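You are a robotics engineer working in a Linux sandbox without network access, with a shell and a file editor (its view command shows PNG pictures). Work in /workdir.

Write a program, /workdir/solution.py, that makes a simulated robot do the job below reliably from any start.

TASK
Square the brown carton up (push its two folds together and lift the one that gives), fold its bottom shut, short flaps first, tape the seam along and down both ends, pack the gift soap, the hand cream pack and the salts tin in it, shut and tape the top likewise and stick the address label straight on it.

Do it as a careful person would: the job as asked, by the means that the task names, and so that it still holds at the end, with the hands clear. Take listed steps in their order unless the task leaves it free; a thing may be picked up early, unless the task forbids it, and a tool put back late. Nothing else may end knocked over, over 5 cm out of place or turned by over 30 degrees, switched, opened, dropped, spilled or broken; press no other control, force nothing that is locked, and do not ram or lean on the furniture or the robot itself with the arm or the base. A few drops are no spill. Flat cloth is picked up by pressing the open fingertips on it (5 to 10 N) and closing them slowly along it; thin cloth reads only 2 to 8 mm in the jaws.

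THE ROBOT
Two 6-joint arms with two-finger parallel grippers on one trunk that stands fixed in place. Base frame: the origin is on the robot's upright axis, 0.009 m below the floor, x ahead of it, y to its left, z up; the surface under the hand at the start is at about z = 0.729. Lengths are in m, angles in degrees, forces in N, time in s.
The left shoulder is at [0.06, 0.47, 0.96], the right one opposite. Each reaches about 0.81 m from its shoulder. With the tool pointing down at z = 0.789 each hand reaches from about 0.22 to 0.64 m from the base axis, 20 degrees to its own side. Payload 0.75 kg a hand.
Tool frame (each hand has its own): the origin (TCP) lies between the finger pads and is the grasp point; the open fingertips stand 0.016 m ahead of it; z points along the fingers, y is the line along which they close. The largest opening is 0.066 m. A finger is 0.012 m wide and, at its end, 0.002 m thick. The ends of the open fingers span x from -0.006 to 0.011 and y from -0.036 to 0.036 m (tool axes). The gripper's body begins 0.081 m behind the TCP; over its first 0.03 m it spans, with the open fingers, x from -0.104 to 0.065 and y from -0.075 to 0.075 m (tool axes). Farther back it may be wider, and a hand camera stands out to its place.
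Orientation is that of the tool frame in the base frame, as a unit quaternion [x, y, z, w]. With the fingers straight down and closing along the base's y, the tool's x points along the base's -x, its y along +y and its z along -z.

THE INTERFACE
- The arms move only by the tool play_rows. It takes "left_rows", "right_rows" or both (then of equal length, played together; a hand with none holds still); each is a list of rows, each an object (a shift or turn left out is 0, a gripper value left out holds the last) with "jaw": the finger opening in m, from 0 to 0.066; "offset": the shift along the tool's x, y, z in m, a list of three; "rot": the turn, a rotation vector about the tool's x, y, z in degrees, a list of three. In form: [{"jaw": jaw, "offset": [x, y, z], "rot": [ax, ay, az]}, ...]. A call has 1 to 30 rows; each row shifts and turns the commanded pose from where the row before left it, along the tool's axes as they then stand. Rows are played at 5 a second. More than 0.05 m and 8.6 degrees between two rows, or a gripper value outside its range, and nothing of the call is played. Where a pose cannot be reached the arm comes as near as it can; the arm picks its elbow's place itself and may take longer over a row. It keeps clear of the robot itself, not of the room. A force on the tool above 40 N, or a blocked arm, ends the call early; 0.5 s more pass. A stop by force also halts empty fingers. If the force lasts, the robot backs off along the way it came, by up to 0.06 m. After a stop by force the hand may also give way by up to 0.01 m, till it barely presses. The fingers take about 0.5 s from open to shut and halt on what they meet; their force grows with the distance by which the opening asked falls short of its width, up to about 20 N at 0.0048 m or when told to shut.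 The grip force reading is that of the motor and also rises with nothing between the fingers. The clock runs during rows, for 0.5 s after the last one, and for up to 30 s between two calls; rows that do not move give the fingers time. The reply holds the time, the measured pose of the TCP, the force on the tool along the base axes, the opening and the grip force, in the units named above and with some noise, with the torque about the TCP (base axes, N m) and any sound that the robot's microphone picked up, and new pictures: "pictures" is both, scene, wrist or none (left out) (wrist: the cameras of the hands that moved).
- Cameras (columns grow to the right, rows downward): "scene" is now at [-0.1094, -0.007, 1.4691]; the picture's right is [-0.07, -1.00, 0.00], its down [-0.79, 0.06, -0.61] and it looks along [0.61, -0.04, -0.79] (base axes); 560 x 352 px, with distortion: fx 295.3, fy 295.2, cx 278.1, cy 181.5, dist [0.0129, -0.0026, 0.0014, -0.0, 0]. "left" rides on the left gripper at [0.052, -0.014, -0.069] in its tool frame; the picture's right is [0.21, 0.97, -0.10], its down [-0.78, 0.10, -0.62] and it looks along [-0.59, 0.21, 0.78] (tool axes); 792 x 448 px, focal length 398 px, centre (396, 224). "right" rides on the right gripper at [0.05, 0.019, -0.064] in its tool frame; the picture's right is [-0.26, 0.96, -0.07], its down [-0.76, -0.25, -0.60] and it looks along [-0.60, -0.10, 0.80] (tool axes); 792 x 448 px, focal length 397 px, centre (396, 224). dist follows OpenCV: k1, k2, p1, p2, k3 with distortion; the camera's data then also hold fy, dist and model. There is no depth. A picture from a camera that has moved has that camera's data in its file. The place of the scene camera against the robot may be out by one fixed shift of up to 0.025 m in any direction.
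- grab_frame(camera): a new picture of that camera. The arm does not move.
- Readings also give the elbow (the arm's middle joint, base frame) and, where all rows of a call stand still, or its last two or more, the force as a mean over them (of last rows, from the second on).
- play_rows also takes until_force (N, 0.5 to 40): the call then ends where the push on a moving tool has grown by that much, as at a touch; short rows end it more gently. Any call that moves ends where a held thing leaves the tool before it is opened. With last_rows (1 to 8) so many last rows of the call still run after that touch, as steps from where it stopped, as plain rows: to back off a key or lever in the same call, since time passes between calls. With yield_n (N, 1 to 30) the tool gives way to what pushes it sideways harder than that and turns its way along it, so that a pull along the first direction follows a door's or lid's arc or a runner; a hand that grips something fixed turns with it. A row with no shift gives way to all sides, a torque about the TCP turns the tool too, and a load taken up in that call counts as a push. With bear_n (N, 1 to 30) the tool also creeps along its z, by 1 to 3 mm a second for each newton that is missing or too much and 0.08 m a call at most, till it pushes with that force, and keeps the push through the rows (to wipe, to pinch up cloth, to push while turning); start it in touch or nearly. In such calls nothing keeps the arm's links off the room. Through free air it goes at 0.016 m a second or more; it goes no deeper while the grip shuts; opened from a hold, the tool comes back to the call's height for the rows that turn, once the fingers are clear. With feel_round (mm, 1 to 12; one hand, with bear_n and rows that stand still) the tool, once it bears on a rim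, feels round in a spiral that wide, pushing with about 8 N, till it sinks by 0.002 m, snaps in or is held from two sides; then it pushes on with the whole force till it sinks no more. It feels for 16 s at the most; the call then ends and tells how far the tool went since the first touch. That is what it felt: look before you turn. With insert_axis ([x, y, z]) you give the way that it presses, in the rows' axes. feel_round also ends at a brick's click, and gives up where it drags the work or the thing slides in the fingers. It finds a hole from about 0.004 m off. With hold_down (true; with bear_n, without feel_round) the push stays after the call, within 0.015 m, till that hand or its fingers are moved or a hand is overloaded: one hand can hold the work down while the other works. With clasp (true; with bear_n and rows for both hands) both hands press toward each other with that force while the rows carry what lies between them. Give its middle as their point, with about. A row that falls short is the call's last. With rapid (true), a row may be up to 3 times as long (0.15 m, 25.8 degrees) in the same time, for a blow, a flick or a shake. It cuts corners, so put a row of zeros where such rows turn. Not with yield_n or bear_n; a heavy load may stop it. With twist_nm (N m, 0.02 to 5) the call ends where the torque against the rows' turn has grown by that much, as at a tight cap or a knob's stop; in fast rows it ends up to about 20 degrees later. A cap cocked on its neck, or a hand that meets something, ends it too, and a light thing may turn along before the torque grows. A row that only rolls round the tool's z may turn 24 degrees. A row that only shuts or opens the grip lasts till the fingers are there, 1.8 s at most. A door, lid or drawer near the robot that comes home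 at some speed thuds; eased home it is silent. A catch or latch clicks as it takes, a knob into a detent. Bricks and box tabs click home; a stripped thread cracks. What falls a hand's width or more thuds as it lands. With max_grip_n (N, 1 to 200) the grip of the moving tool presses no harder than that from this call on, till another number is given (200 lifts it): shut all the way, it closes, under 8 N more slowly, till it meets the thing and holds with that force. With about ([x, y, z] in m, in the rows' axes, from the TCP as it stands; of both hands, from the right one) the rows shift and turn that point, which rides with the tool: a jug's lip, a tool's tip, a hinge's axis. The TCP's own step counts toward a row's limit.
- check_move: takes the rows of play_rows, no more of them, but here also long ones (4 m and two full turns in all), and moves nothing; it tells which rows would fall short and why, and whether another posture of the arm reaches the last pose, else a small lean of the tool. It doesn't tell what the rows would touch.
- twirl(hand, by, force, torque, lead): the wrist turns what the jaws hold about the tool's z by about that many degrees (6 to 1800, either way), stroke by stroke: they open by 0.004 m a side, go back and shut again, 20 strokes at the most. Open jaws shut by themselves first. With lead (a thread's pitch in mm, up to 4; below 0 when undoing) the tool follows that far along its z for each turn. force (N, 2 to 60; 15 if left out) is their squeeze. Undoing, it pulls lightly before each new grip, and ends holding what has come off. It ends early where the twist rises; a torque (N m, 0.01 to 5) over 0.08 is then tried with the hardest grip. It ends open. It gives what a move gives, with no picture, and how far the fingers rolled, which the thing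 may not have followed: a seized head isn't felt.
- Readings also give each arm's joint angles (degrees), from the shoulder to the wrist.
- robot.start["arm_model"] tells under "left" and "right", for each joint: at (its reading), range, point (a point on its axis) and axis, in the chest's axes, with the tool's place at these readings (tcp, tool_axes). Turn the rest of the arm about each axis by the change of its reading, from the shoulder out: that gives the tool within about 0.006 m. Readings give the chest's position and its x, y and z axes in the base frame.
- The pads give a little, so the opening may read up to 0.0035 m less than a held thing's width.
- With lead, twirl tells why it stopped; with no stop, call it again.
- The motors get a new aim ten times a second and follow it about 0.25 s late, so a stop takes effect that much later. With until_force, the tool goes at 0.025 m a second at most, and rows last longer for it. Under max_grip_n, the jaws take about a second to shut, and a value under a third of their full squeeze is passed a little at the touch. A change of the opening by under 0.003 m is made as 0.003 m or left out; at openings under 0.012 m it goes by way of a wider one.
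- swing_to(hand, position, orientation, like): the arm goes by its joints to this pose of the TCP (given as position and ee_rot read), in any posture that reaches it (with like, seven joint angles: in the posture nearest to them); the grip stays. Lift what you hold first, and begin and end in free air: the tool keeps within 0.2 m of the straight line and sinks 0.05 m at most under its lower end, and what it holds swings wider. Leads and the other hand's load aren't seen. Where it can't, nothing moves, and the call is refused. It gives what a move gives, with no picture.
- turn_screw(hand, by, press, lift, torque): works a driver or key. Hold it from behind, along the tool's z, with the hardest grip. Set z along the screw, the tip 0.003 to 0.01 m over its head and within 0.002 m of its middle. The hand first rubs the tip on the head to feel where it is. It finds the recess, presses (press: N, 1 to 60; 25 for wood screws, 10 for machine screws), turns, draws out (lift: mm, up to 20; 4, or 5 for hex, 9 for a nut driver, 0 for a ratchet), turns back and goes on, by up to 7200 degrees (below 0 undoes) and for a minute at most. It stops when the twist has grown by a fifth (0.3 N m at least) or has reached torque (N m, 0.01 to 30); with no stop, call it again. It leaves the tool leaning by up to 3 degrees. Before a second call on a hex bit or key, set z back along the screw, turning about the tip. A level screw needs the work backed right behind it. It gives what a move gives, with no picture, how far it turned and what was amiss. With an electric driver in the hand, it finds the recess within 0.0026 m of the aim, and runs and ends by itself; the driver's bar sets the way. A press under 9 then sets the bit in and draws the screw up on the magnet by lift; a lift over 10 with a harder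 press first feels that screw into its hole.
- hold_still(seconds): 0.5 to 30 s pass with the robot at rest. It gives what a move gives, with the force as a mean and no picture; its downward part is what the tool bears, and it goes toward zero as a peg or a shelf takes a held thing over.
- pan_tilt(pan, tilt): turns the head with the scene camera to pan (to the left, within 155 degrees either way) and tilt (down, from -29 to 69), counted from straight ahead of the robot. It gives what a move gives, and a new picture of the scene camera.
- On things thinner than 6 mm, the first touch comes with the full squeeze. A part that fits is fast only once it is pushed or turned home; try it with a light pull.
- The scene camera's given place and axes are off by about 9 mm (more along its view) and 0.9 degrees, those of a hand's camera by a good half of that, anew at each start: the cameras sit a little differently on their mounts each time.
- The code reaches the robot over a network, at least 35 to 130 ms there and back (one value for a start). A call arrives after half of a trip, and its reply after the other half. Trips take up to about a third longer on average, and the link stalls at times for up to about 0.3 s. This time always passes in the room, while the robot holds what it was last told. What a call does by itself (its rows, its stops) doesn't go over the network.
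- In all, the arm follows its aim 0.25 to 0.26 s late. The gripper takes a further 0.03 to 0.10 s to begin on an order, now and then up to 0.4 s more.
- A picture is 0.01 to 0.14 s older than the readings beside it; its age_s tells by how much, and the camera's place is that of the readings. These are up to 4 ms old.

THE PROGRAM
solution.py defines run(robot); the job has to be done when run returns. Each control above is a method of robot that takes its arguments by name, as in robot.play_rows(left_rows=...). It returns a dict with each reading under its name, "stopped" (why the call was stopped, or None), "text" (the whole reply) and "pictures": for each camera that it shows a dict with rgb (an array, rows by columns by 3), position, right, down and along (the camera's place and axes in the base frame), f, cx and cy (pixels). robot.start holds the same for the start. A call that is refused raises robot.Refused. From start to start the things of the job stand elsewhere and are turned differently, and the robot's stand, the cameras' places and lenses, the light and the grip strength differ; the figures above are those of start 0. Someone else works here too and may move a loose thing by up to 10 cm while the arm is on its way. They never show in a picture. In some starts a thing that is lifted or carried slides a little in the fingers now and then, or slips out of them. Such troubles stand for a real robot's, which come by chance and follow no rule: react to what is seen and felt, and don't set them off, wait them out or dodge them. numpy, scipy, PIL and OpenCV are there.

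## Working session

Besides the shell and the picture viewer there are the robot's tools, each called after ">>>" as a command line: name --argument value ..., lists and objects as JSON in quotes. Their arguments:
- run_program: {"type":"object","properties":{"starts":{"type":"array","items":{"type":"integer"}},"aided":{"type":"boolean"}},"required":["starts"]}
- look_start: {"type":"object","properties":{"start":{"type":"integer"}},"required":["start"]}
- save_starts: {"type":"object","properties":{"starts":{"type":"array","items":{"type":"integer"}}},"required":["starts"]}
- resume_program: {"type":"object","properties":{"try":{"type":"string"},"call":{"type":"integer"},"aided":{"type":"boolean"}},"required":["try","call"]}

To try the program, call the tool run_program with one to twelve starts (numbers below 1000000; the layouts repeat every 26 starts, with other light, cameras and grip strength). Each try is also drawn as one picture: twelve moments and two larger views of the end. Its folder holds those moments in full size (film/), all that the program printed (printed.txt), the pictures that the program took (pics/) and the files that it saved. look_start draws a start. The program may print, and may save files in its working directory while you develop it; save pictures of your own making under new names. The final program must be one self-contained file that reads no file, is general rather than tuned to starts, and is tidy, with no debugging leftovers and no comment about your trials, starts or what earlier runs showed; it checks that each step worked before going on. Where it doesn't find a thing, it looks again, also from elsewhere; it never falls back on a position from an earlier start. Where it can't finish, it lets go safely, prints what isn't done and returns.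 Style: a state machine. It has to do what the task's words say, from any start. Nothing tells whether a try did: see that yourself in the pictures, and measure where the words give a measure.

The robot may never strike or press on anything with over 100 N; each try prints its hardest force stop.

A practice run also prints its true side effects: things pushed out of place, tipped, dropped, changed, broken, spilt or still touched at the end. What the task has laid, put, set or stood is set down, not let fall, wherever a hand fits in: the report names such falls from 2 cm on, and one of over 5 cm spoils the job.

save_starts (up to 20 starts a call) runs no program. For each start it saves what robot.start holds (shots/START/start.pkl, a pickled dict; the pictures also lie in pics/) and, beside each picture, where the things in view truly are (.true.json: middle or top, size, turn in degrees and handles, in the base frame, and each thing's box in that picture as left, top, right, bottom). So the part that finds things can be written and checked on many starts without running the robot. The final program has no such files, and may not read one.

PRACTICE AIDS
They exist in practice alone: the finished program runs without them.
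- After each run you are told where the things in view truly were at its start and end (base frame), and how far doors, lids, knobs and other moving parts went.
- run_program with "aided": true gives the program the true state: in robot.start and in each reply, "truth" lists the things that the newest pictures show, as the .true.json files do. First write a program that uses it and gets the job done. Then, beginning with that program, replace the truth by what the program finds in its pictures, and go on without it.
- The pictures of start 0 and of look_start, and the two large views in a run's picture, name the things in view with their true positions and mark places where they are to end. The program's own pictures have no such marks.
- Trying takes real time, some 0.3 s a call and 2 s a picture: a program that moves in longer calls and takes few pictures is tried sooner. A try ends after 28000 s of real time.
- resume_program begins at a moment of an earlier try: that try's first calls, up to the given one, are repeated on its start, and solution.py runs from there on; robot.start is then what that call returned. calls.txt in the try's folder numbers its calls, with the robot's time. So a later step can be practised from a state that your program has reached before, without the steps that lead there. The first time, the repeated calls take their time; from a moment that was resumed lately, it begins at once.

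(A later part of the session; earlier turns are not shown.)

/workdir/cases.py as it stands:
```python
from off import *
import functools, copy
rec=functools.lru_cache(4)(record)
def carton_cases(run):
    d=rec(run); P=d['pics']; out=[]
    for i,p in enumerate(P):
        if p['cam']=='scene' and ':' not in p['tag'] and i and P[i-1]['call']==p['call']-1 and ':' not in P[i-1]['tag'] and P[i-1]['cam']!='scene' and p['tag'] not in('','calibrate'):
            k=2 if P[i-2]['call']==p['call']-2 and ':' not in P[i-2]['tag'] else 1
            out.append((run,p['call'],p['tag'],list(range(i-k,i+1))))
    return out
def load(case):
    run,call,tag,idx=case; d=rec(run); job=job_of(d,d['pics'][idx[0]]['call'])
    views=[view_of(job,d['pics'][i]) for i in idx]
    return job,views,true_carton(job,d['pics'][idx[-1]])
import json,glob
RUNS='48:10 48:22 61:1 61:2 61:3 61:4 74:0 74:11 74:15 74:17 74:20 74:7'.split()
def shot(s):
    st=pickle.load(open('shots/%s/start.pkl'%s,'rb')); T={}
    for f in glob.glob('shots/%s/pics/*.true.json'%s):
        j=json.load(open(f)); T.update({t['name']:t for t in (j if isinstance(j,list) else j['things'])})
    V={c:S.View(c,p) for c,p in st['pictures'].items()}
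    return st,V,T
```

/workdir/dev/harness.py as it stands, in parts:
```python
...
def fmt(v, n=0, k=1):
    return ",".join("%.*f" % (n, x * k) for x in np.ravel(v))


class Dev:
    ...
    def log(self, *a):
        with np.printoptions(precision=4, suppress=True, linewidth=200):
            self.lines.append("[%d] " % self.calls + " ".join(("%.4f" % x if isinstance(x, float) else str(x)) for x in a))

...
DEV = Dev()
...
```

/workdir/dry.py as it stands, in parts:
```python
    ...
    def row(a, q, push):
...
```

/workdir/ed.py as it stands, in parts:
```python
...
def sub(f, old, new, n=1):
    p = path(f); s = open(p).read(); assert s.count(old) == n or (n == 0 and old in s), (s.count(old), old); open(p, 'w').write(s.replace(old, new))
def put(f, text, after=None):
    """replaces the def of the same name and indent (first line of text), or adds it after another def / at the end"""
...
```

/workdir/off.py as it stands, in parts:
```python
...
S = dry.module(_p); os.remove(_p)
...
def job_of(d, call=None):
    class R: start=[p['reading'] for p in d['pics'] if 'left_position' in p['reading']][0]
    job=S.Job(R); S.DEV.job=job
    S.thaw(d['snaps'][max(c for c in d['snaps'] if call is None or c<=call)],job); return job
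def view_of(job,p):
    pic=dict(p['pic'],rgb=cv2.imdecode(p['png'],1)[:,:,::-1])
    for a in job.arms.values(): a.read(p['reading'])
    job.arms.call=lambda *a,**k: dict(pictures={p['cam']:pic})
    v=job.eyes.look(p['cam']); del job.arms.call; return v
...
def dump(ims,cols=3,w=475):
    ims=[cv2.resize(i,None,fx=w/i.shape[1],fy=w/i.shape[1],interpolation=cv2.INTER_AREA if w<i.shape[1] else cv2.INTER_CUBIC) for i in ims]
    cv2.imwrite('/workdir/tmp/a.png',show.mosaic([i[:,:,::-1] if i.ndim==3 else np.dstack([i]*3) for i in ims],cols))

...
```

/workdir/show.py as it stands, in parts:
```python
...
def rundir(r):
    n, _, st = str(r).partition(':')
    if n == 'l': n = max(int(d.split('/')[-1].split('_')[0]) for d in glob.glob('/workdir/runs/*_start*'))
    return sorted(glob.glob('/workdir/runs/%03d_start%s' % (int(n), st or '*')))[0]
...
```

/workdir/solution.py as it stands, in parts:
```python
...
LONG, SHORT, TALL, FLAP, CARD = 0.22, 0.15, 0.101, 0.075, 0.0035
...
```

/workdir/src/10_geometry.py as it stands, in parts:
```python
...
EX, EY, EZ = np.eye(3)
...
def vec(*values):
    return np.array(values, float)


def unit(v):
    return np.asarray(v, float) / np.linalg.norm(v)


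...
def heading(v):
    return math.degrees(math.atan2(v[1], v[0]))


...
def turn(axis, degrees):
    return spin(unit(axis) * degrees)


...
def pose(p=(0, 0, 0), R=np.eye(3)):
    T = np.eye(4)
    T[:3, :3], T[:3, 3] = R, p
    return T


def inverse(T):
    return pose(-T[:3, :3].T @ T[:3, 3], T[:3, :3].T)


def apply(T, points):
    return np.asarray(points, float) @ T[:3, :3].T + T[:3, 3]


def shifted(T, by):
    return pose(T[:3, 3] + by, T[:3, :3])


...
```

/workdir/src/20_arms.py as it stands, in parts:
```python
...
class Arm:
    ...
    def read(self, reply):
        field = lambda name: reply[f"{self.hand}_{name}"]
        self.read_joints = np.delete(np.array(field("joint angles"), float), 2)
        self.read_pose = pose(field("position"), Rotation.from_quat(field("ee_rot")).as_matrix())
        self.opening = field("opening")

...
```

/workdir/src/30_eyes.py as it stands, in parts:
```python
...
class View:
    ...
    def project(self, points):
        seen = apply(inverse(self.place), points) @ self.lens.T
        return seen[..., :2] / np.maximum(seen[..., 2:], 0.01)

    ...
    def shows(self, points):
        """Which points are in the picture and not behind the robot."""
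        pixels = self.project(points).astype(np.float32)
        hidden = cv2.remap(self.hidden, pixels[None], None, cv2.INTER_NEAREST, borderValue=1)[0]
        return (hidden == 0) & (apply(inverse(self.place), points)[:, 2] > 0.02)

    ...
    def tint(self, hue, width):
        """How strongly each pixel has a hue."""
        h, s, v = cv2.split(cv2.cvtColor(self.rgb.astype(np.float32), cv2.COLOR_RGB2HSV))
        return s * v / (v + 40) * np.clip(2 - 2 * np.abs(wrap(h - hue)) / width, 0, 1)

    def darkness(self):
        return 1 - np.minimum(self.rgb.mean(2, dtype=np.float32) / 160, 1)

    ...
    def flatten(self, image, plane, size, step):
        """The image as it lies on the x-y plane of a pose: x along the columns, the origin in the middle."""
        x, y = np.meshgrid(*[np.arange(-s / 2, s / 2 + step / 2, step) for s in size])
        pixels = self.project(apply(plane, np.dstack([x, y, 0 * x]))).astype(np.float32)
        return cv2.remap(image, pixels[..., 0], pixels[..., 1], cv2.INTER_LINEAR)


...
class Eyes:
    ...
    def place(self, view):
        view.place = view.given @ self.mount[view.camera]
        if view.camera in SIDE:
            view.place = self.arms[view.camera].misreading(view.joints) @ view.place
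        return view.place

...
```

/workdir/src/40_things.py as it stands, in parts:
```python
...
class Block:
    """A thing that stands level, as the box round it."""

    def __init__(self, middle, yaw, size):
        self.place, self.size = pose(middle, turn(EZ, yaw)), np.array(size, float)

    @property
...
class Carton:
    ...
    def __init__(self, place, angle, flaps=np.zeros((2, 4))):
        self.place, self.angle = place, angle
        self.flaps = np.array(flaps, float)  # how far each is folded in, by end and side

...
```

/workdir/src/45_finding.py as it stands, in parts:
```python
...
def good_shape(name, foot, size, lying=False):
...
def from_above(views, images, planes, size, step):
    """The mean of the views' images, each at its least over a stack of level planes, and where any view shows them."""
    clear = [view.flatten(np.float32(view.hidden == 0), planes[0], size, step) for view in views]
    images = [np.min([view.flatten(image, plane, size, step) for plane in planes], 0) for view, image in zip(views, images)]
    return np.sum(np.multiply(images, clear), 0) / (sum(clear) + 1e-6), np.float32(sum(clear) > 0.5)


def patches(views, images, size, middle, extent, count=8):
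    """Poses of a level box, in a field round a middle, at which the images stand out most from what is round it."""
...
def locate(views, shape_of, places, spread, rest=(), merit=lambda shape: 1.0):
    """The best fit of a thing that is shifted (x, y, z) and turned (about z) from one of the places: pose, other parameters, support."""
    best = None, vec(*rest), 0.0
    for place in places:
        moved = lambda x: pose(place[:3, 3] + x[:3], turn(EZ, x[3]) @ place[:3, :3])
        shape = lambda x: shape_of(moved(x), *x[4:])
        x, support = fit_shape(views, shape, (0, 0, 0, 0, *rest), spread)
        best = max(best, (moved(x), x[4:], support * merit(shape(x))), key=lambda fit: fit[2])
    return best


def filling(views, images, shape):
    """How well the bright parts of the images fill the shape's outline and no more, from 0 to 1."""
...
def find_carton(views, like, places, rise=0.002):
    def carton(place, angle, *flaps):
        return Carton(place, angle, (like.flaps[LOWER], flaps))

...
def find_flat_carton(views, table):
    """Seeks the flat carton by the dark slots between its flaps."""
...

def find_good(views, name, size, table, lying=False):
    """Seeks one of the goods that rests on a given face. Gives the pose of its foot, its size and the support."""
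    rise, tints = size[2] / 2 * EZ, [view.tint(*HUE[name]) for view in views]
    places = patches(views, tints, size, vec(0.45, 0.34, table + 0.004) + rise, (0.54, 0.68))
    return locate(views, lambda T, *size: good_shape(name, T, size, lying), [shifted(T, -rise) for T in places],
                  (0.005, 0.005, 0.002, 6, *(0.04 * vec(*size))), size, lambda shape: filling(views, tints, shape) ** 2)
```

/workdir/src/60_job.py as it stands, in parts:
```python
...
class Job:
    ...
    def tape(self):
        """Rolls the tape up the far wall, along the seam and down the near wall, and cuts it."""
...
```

View /workdir/tmp/a.png

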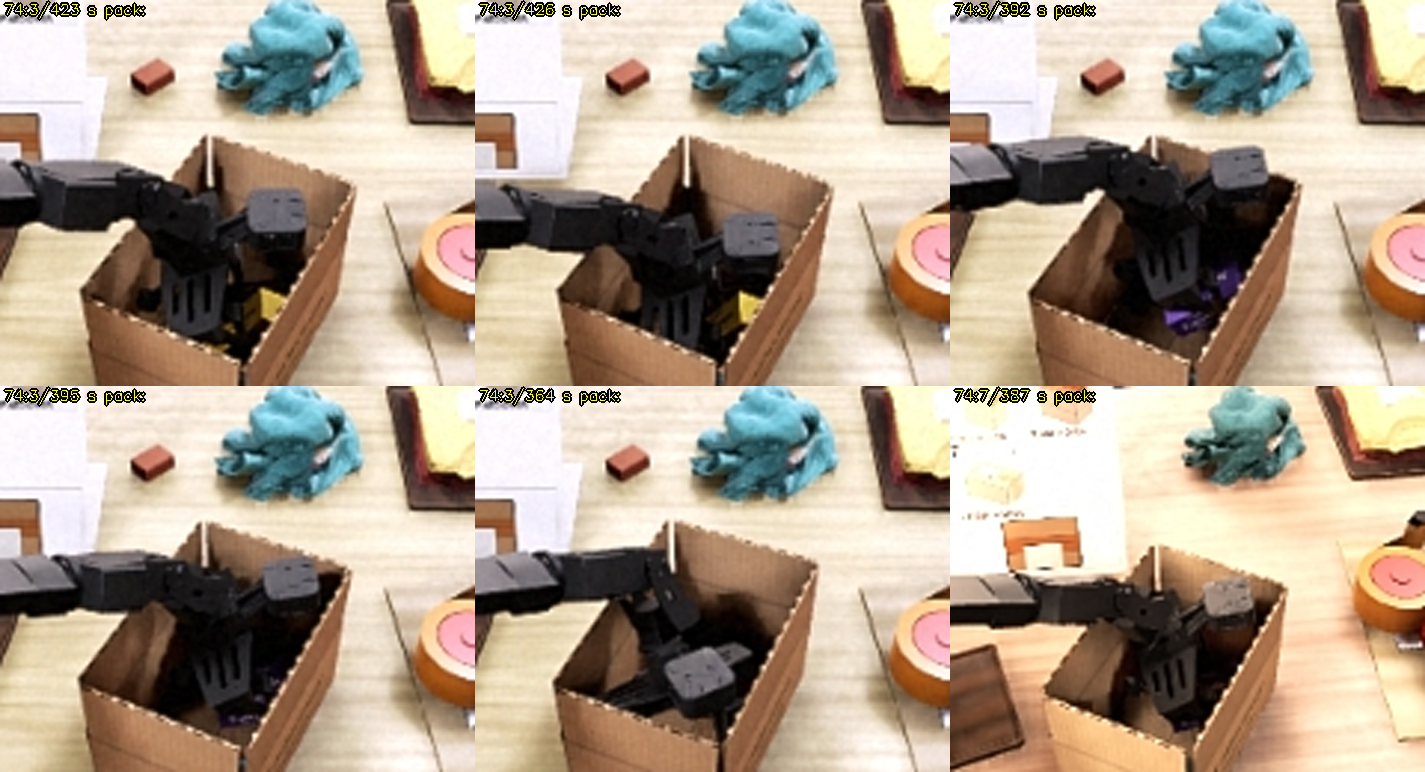

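```bash
cd /workdir && ./py - <<'E'
from ed import *
sub(45,"best = None, vec(*rest), 0.0","best = np.eye(4), vec(*rest), 0.0")
E
sed -n 12,30p dry.py | cut -c1-220; sed -n 50,76p dry.py | cut -c1-200
cat > t6.py <<'E'
from cases import *
for r in ('74:15','74:20','74:3'):
    d=rec(r); o=[]
    for p in d['pics']:
        if p['tag'] in('pack:hover',):
            job=job_of(d,p['call']); v=view_of(job,p); n=[n for n in S.BERTHS if n not in job.packed][0]; g=job.goods[n]; tints=[v.tint(*S.HUE[n])]
            foot=S.shifted(g.place,-g.size[2]/2*S.EZ)
            P,_,s=S.locate([v],lambda T:S.good_shape(n,T,g.size),[foot],(.004,.004,.001,2))
            o.append('%s %.0f/%.0f |'%(S.fmt((P-foot)[:3,3],0,1e3),100*s,100*S.filling([v],tints,S.good_shape(n,P,g.size))))
    print(r,*o)
ims=[]
for r in ('74:7','74:15','74:20','74:3'):
  d=rec(r)
  for c in carton_cases(r):
    if c[2]=='check_tape':
        job,V,T=load(c); C=S.find_carton(V,T,[T.place])[0]; V+=[view_of(job,d['pics'][c[3][-1]+k]) for k in (1,2)]
        top=C.top(); row=[]
        for v in V:
            parts=[]
            for P,sz in ((top@S.pose((-.1135,0,-.04),S.turn(S.EY,-90)),.08),(top,.227),(top@S.pose((.1135,0,-.04),S.turn(S.EY,90)),.08)):
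                parts.append(v.flatten(v.rgb*(v.hidden==0)[...,None],P,(sz,.15),.002)*(S.unit(v.place[:3,3]-P[:3,3])@P[:3,2]>0.15))
            row.append(np.hstack(parts))
        ims.append(np.hstack(row))
dump(ims,1,980)
E
./py t6.py
```

```text
    out.setdefault('tape board', dict(name='tape board', yaw=y, centre=at(-.005, .07, .004), size=[.33, .27, .008], foot_top_z=[z, z + .008]))
    return out
def main(run=None, call=None, start=19, S=None):
    S = S or module(); S.DEV.__init__(); S.DEV.mark = S.DEV.save = lambda: None
    st = pickle.load(open('/workdir/shots/%d/start.pkl' % start, 'rb')); pics = {c: dict(p, rgb=p['rgb'][:8, :8]) for c, p in st['pictures'].items()}; truth = truth_of(start)
    if run: truth = S.RESUME['truth']; st = {**st, **S.RESUME['reading']}
    else:
        def calibrate(self):
            for h in S.SIDE: self.arms.swing(h, S.rest_pose(h))
            self.bias = np.zeros(3); self.table = S.tr('tape board')['foot_top_z'][0]; self.see_things(); i = S.tr('inside')
            self.carton = S.true_carton(None) if S.tr('back wall') else S.Carton(S.pose(i['top'] + 0.044 * S.level(i['yaw'] + 90) - 0.074 * S.EZ - 0.075 * S.level(i['yaw']), S.turn(S.EZ, i['yaw']) @ S.turn(S.EX, 90)), 2)
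            if self.carton.place[1, 0] < 0: print('flipped', start)
            for h in S.SIDE: self.eyes.on_tool[h] = S.inverse(S.Arm(h, st).pose) @ S.View(h, pics[h]).place
            return 'make_room'
        S.Job.calibrate = calibrate
    for k, v in vars(S.Aid).items():
        if not k.startswith('_'): setattr(S.Job, k, v)
    worst = {}; near = {}; t0 = truth_of(start); g = t0['red tape gun']; G = S.pose(g['centre'], S.turn(S.EZ, g['yaw'])); z0 = t0['order tray']['foot_top_z'][0]
    boxes = dict(platform=(S.pose((0, 0, 0.433)), (0.18, 1, 0.4)))
    class R:
        class Refused(Exception): pass
        start = {**st, 'truth': list(truth.values())}
        now = dict(start)
        def reply(s, **k):
            for h, a in S.DEV.job.arms.items():
                q = a.aim_joints - a.zero; T = S.forward(h, q)
                s.now.update({h + '_position': T[:3, 3].tolist(), h + '_ee_rot': S.Rotation.from_matrix(T[:3, :3]).as_quat().tolist(), h + '_joint angles': np.insert(q, 2, 0).tolist(), h + '_opening':
            return {**s.now, 'stopped': None, 'pictures': {}, **k}
        def swing_to(s, **k): return s.reply()
        def play_rows(s, **k):
            for h in S.SIDE:
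                for r in k.get(h + '_rows', []):
                    o, w = r.get('offset', [0, 0, 0]), r.get('rot', [0, 0, 0])
                    if np.linalg.norm(o) > 0.05 or np.linalg.norm(w) > 8.6: raise s.Refused('row too long %s %s' % (o, w))
            return s.reply()
        def grab_frame(s, camera): return s.reply(pictures={camera: pics[camera]})
        def pan_tilt(s, **k): return s.grab_frame('scene')
        def hold_still(s, **k): return s.reply()
    os.chdir('/workdir/tmp'); S.DRY = True
    import io, contextlib
    with contextlib.redirect_stdout(io.StringIO()): S.run(R())
    bad = [l for l in S.DEV.lines if 'REFUSED' in l or 'TROUBLE' in l]
    if __name__ == '__main__' and os.environ.get('G'): print(start, *[l.split(os.environ['G'])[1] for l in S.DEV.lines if os.environ['G'] in l], end=' | ')
    worst.update({k: '%d(%d)@%d' % (v[0] * 1e3, v[1], v[2]) for k, v in near.items()})
    if bad or worst or __name__ != '__main__':
        print('dry', start if not run else '', S.DEV.calls, S.DEV.job.state, *['%s %s %s %s;' % (*k, v) for k, v in worst.items()], *[l[-150:] for l in bad[:1]])
74:15 9,-0,0 80/92 | 10,-3,0 98/92 | 5,10,-1 50/6 |
74:20 5,-0,-2 69/78 | 6,-0,-2 98/90 | 6,-3,-1 95/92 |
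74:3 -1,-1,-2 79/80 | -0,1,-0 95/93 | -1,1,-0 97/96 |
```

View /workdir/tmp/a.png

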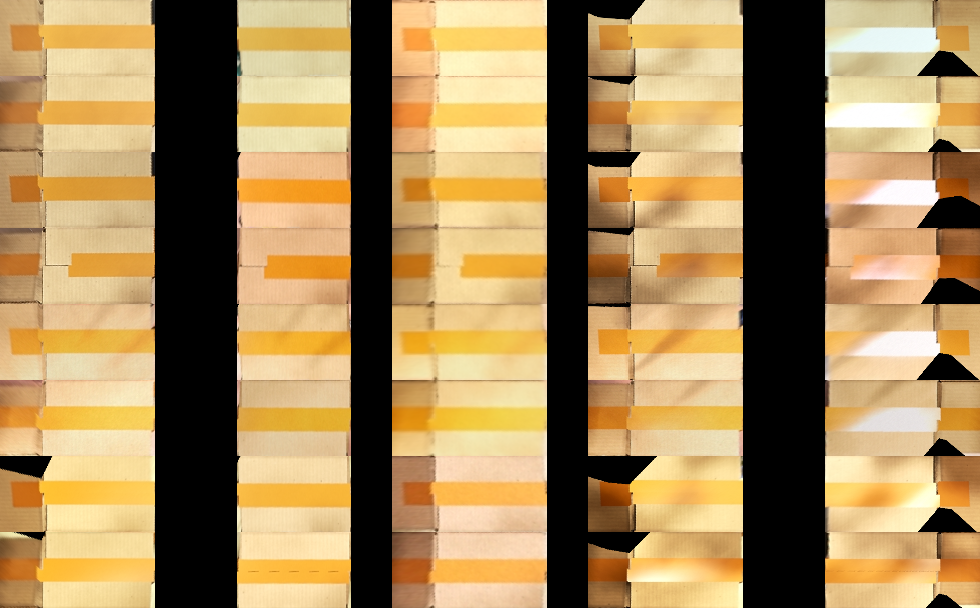

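```bash
cd /workdir && ./lg 74:15 150 roller | tail -22 | head -17 | sed 's/miss [^ ]* //' ; grep -h heard runs/074_start15/log.txt
```

```text
535 126,-18,8 f-6,2 roller 124,3,-16 slip 12,-6,-1 -1,5,2 j22.1 r
537 126,-8,8 f-6,2 roller 124,1,-8 slip 11,-6,-2 -1,5,2 j22.1 
539 130,20,8 f0,0 roller 134,-5,15 slip 12,-5,-2 -1,6,-0 j21.8 r
541 102,20,8 f0,0 roller 106,-1,21 slip 12,-5,-1 -1,5,1 j21.8 
543 102,12,7 f-0,-7 roller 102,-2,14 slip 13,-6,-1 -1,5,0 j21.8 
545 75,12,7 f-0,-7 roller 78,-2,13 slip 12,-5,-1 -1,5,0 j21.8 r
547 35,12,7 f-0,-7 roller 35,-1,13 slip 12,-6,-1 -1,5,0 j21.8 r
549 -5,12,7 f-0,-7 roller -7,-1,13 slip 11,-6,-1 -1,6,0 j21.8 rr
557 -35,12,32 f-0,-7 roller -42,-3,13 slip 8,-5,1 -1,5,-0 j21.8 r
559 -60,12,57 f-0,-7 roller -59,-2,13 slip 7,-2,1 -1,5,0 j21.8 r
561 -85,12,57 f-0,-7 roller -86,-0,13 slip 6,-2,2 -1,6,-0 j21.8 
563 -102,12,57 f-0,-7 roller -101,-1,13 slip 7,-2,2 -1,5,0 j21.8 
565 -136,14,57 f0,0 roller -129,5,33 slip 7,-2,2 -1,5,-0 j21.8 
567 -131,-10,57 f0,0 roller -131,5,-5 slip 6,-2,1 -1,6,-1 j21.8 
569 -131,-10,57 f0,0 roller -131,-0,-7 slip 6,-2,2 -1,5,-1 j21.8 
571 -126,-8,57 f4,0 roller -126,-0,-13 slip 8,-2,2 -1,6,-2 j22.1 
573 -126,-12,57 f7,0 roller -126,-2,-18 slip 7,-3,2 -1,5,-4 j22.3 snapr
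[279] heard snap
[572] heard snap, rip
[580] heard snap, rip, snap, rip
[582] heard snap
```

```bash
cd /workdir && ./py - <<'E'
from cases import *
for r in ('74:15','74:7'):
    d=rec(r); o=[]; L={int(l.split(']')[0][1:]):l.split()[1:3] for l in open(show.rundir(r)+'/log.txt') if 'roller' in l}
    for p in [p for p in d['pics'] if p['tag']=='tape:held' and p['call']>500 and p['call'] in L]:
        job=job_of(d,p['call']); a=job.arms['right']; a.read(p['reading']); top=S.inverse(job.carton.top())
        e=S.apply(top@a.pose@job.gun_in_hand,S.ROLLER)-S.apply(top@a.aim@job.gun_in_hand,S.ROLLER)
        o.append('%s %s e%s m%s |'%(*L[p['call']],S.fmt(e[::2],0,1e3),S.fmt(job.roller_miss[::2],0,1e3)))
    print(r,*o)
E
```

```text
74:15 136,-35,8 f0,0 e0,5 m0,0 | 132,-43,8 f0,0 e-1,-5 m-1,-3 | 132,-43,8 f0,0 e-2,-6 m-1,-11 | 132,-43,8 f0,0 e-2,-5 m-3,-14 | 126,-47,8 f-4,0 e-6,-4 m-4,-14 | 126,-47,8 f-6,0 e-10,-4 m-4,-13 | 126,-30,8 f-6,2 e-13,-2 m-4,-14 | 126,-18,8 f-6,2 e-13,-1 m-4,-13 | 126,-8,8 f-6,2 e-15,-2 m-4,-12 | 130,20,8 f0,0 e-3,-6 m-4,-12 | 102,20,8 f0,0 e-2,-4 m-1,-15 | 102,12,7 f-0,-7 e-1,-1 m2,-14 | 75,12,7 f-0,-7 e1,-3 m1,-14 | 35,12,7 f-0,-7 e1,-3 m4,-14 | -5,12,7 f-0,-7 e-0,-4 m4,-14 | -35,12,32 f-0,-7 e-10,-9 m2,-14 | -60,12,57 f-0,-7 e-9,-15 m-2,-14 | -85,12,57 f-0,-7 e-9,-15 m-2,-14 | -102,12,57 f-0,-7 e-9,-15 m-2,-14 | -136,14,57 f0,0 e-1,4 m-2,-14 | -131,-10,57 f0,0 e-2,4 m3,-1 | -131,-10,57 f0,0 e-2,5 m3,2 | -126,-8,57 f4,0 e-0,4 m3,5 | -126,-12,57 f7,0 e5,4 m3,1 | -126,-26,57 f7,0 e7,7 m3,-3 | -126,-38,57 f7,0 e7,7 m3,-4 | -126,-47,57 f7,0 e7,9 m3,-4 | -126,-43,45 f6,0 e12,2 m3,-4 | -146,-43,38 f0,0 e2,-3 m3,-9 |
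74:7 136,-35,8 f0,0 e1,6 m0,0 | 132,-43,8 f0,0 e1,6 m1,4 | 126,-47,8 f-4,0 e-2,1 m2,5 | 126,-47,8 f-6,0 e-12,-4 m2,2 | 126,-47,8 f-6,0 e-13,-5 m2,-3 | 126,-47,8 f-6,0 e-13,-7 m2,-6 | 126,-47,8 f-6,0 e-13,-8 m2,-9 | 126,-30,8 f-6,2 e-13,-5 m2,-10 | 126,-18,8 f-6,2 e-14,-5 m2,-7 | 126,-8,8 f-6,2 e-14,-4 m2,-7 | 130,20,8 f0,0 e-1,-8 m2,-6 | 102,20,8 f0,0 e-1,-8 m1,-9 | 102,12,7 f-0,-7 e-4,-7 m1,-9 | 75,12,7 f-0,-7 e0,-7 m-1,-9 | 35,12,7 f-0,-7 e1,-7 m0,-9 | -5,12,7 f-0,-7 e1,-7 m1,-9 | -35,12,32 f-0,-7 e-6,-9 m3,-9 | -60,12,57 f-0,-7 e-6,-12 m-3,-9 | -85,12,57 f-0,-7 e-8,-12 m-5,-9 | -102,12,57 f-0,-7 e-7,-12 m-7,-9 | -136,14,57 f0,0 e-1,2 m-6,-9 | -131,-10,57 f0,0 e-0,4 m-2,-0 | -131,-10,57 f0,0 e-1,4 m0,5 | -126,-8,57 f4,0 e3,1 m1,6 | -126,-12,57 f7,0 e11,1 m1,0 | -126,-26,57 f7,0 e11,7 m1,-8 | -126,-38,57 f7,0 e11,9 m1,-5 | -126,-47,57 f7,0 e11,9 m1,-3 | -126,-43,45 f6,0 e12,0 m1,-3 | -146,-43,38 f0,0 e5,-4 m1,-8 |
```

```bash
cd /workdir && ./py - <<'E'
import re
for s in (15,7,3,20):
    o=[];last=None
    for l in open('runs/074_start%d/log.txt'%s):
        m=re.search(r'\] (\S+) f(\S+) .* slip \S+ \S+,(\S+) j(\S+) ?(\w*)',l)
        if '== tape' in l: o.append('\n%d:'%s); j0=None
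        if m:
            j0=j0 or float(m[4])
            if m[1]+m[2]==last: o.pop()
            last=m[1]+m[2]; o.append(('(%.0f)' if m[2]=='0,0' else '%.0f')%(10*(float(m[4])-j0))+m[5].replace('snap','S'))
    print(*o,end='')
E
```

```text
15: (0) (0) 0 3r 3r 5r 5 (0) (0) 0r 0r 0r 0r 0rr 0r 0r 0r (0) (0) 3 7r 9r 9 9r 11S (11) 
15: (0) (0) 0 3r 3r 3r 3 (0)r (0) 0 0r 0r 0rr 0r 0r 0 0 (0) (0) 3 5Sr 7r 9 9r 11SrSr (11)S
7: (0) (0) 0 5 7r 7 7r (0)r (0) 0 0r 0rr 0r 0rr 0r 0r 0r (0) (0) 2 12r 12 12 12r 12S (12) 
7: (0) (0) 0 7 7r 7r 7 (0) (0) 0r 0r 0r 0rr 0rr 0r 0r 0r (0) (0) 2 12r 12 12 12r 12SrSrS (10)
3: (0) (0) 0r 3 3r 3r 3 (0) (0) 0r 0r 0rr 0r 0rr 0r 0r 0r (0) (0) 0 6r 6r 6 6r 6 (6)S 
3: (0) (0) 0 3r 3r 3r 3 (0) (0) 0 0r 0r 0rr 0r 0r 0r 0r (0) (0) 0 3r 3r 3 3r 6SrSr (6)
20: (0) (0) 2 6r 6r 8r 8 (0) (0) 0r 0r 0rr 0r 0rr 0r 0r 0r (0) (0) 2 18r 16 16 16r 18S (16) 
20: (0) (0) 2 10Sr 10r 14r 14 (0) (0) 0r 0r 0r 0rr 0r 0rr 0r 0r (0) (0) 6 14r 14 14 14r 14SrSrS (14)
```

```bash
cd /workdir && ./py - <<'E'
from ed import *
put(45,'''def find_good(views, name, size, middle, extent, lying=False):
    """Seeks one of the goods, resting on a given face, in a field. Gives it as a block, and the support."""
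    rise, tints = size[2] / 2 * EZ, [view.tint(*HUE[name]) for view in views]
    places = [shifted(T, -rise) for T in patches(views, tints, size, middle + rise, extent)]
    foot, size, support = locate(views, lambda T, *size: good_shape(name, T, size, lying), places,
                                 (0.005, 0.005, 0.002, 6, *(0.04 * vec(*size))), size, lambda shape: filling(views, tints, shape) ** 2)
    if name == TIN:
        size = size[[2, 1, 2] if lying else [0, 0, 2]]
    return Block(shifted(foot, size[2] / 2 * EZ), size, lying), support
''')
put(45,'''def bare_length(views, carton):
    """How much of the seam, and of the end walls just below it, shows no tape."""
    top, bare = carton.top(), 0.0
    places = [top @ pose(x * EX) for x in np.linspace(-0.1, 0.1, 21)]
    places += [top @ pose((end * (LONG / 2 + CARD), 0, -depth), turn(EY, 90 * end)) for end in (-1, 1) for depth in (0.011, 0.021, 0.031)]
    for place in places:
        contrasts = []
        for view, side in itertools.product(views, (-1, 1)):
            points = apply(place, np.outer(np.r_[-6:7:3, 42:55:3], side * 0.001 * EY))
            if unit((view.place - place)[:3, 3]) @ place[:3, 2] > 0.2 and view.shows(points).all():
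                columns, rows = view.project(points).astype(int).T
                red, _, blue = np.log(view.rgb[rows, columns].T + 10.0)
                contrasts.append(abs(np.median((red - blue)[:5]) - np.median((red - blue)[5:])))
        bare += 0.01 * (max(contrasts, default=1.0) < 0.17)
        DEV.keep.setdefault("tape", []).append(max(contrasts, default=-0.1))  #D
    return bare
''','find_good')
sub(40,'''    def __init__(self, middle, yaw, size):
        self.place, self.size = pose(middle, turn(EZ, yaw)), np.array(size, float)
''','''    def __init__(self, place, size, lying=False):
        self.place, self.size, self.lying = place, vec(*size), lying
''')
E
./py - <<'E'
from cases import *
for r in ('74:7','74:15','74:20','74:3'):
  d=rec(r)
  for c in carton_cases(r):
    if c[2]=='check_tape':
        job,V,T=load(c); C=S.find_carton(V,T,[T.place])[0]; V+=[view_of(job,d['pics'][c[3][-1]+k]) for k in (1,2)]
        S.DEV.keep={}; print(r,S.bare_length(V,C),S.fmt(S.DEV.keep['tape'],0,10))
for r in RUNS:
  job,V3,T=load(carton_cases(r)[0]); d=rec(r); P=[p for p in d['pics'] if p['tag']=='calibrate'][1:]
  for V in ([view_of(job,p) for p in P],V3):
    C,s=S.find_flat_carton(V,0.721); print('%.0f/%.2f'%(1e3*np.linalg.norm(C.middle-T.middle),s),end=' ')
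E
```

```text
74:7 0.0 8,7,8,8,8,8,8,8,8,8,8,8,8,8,8,8,8,8,8,8,8,8,8,7,5,5,5
74:7 0.0 8,8,7,8,7,7,7,7,7,8,8,8,8,8,8,8,8,8,8,7,8,8,8,8,6,6,6
74:15 0.0 11,11,11,12,12,13,13,13,14,14,14,14,14,14,14,14,14,14,14,14,14,12,13,13,12,12,12
74:15 0.01 2,2,2,2,3,13,13,13,13,14,14,14,14,14,15,15,15,15,15,15,15,10,12,12,12,12,13
74:20 0.0 11,11,11,10,10,11,11,12,11,11,11,12,11,11,12,12,13,13,13,13,13,13,16,16,9,9,10
74:20 0.0 11,11,11,11,10,10,10,11,11,11,11,11,10,11,11,11,11,11,11,11,11,12,16,17,10,11,11
74:3 0.0 12,11,11,11,10,10,10,10,10,10,10,10,10,10,10,10,10,10,10,10,10,15,16,16,7,6,6
74:3 0.0 11,10,10,10,9,9,9,9,10,9,9,10,10,10,10,10,10,10,9,10,11,14,14,13,7,9,9
6/0.65 227/0.46 3/0.69 3/0.78 2/0.75 3/0.78 5/0.67 229/0.36 1/0.61 2/0.70 1/0.68 0/0.79 5/0.69 5/0.77 8/0.67 8/0.75 86/0.31 224/0.39 3/0.71 4/0.77 5/0.60 270/0.27 5/0.60 5/0.71 
```

```bash
cd /workdir && ./py - <<'E'
from ed import *
sub(45,"default=1.0) < 0.17","default=1.0) < 0.36")
E
./py - <<'E'
from cases import *
ims=[]
for r in ('74:15','74:20'):
  job,V,T=load(carton_cases(r)[0])
  lines=[cv2.morphologyEx(v.darkness(),cv2.MORPH_TOPHAT,np.ones((15,15))) for v in V]
  print(S.fmt(T.middle,0,1e3),S.heading(T.place[:,0]),*[S.fmt(P[:2,3],0,1e3)+'/%.0f'%S.heading(P[:,0]) for P in S.patches(V,lines,(S.FLAP,.006,0),S.vec(.44,0,.731),(.48,.44),6)])
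  ims.append(np.uint8(np.clip(S.from_above(V,lines,[S.pose((.44,0,.731))],(.6,.56),.003)[0]*500,0,255)))
dump(ims,2,300)
E
```

```text
478,-8,738 86.03900967433611 388,-188/0 529,-200/0 505,-197/0 487,-197/0 406,-188/-10 424,-191/-10
432,-5,720 103.7108191297408 241,-32/-90 241,-47/-90 241,-17/-90 238,-74/-90 241,16/-90 241,-2/-90
```

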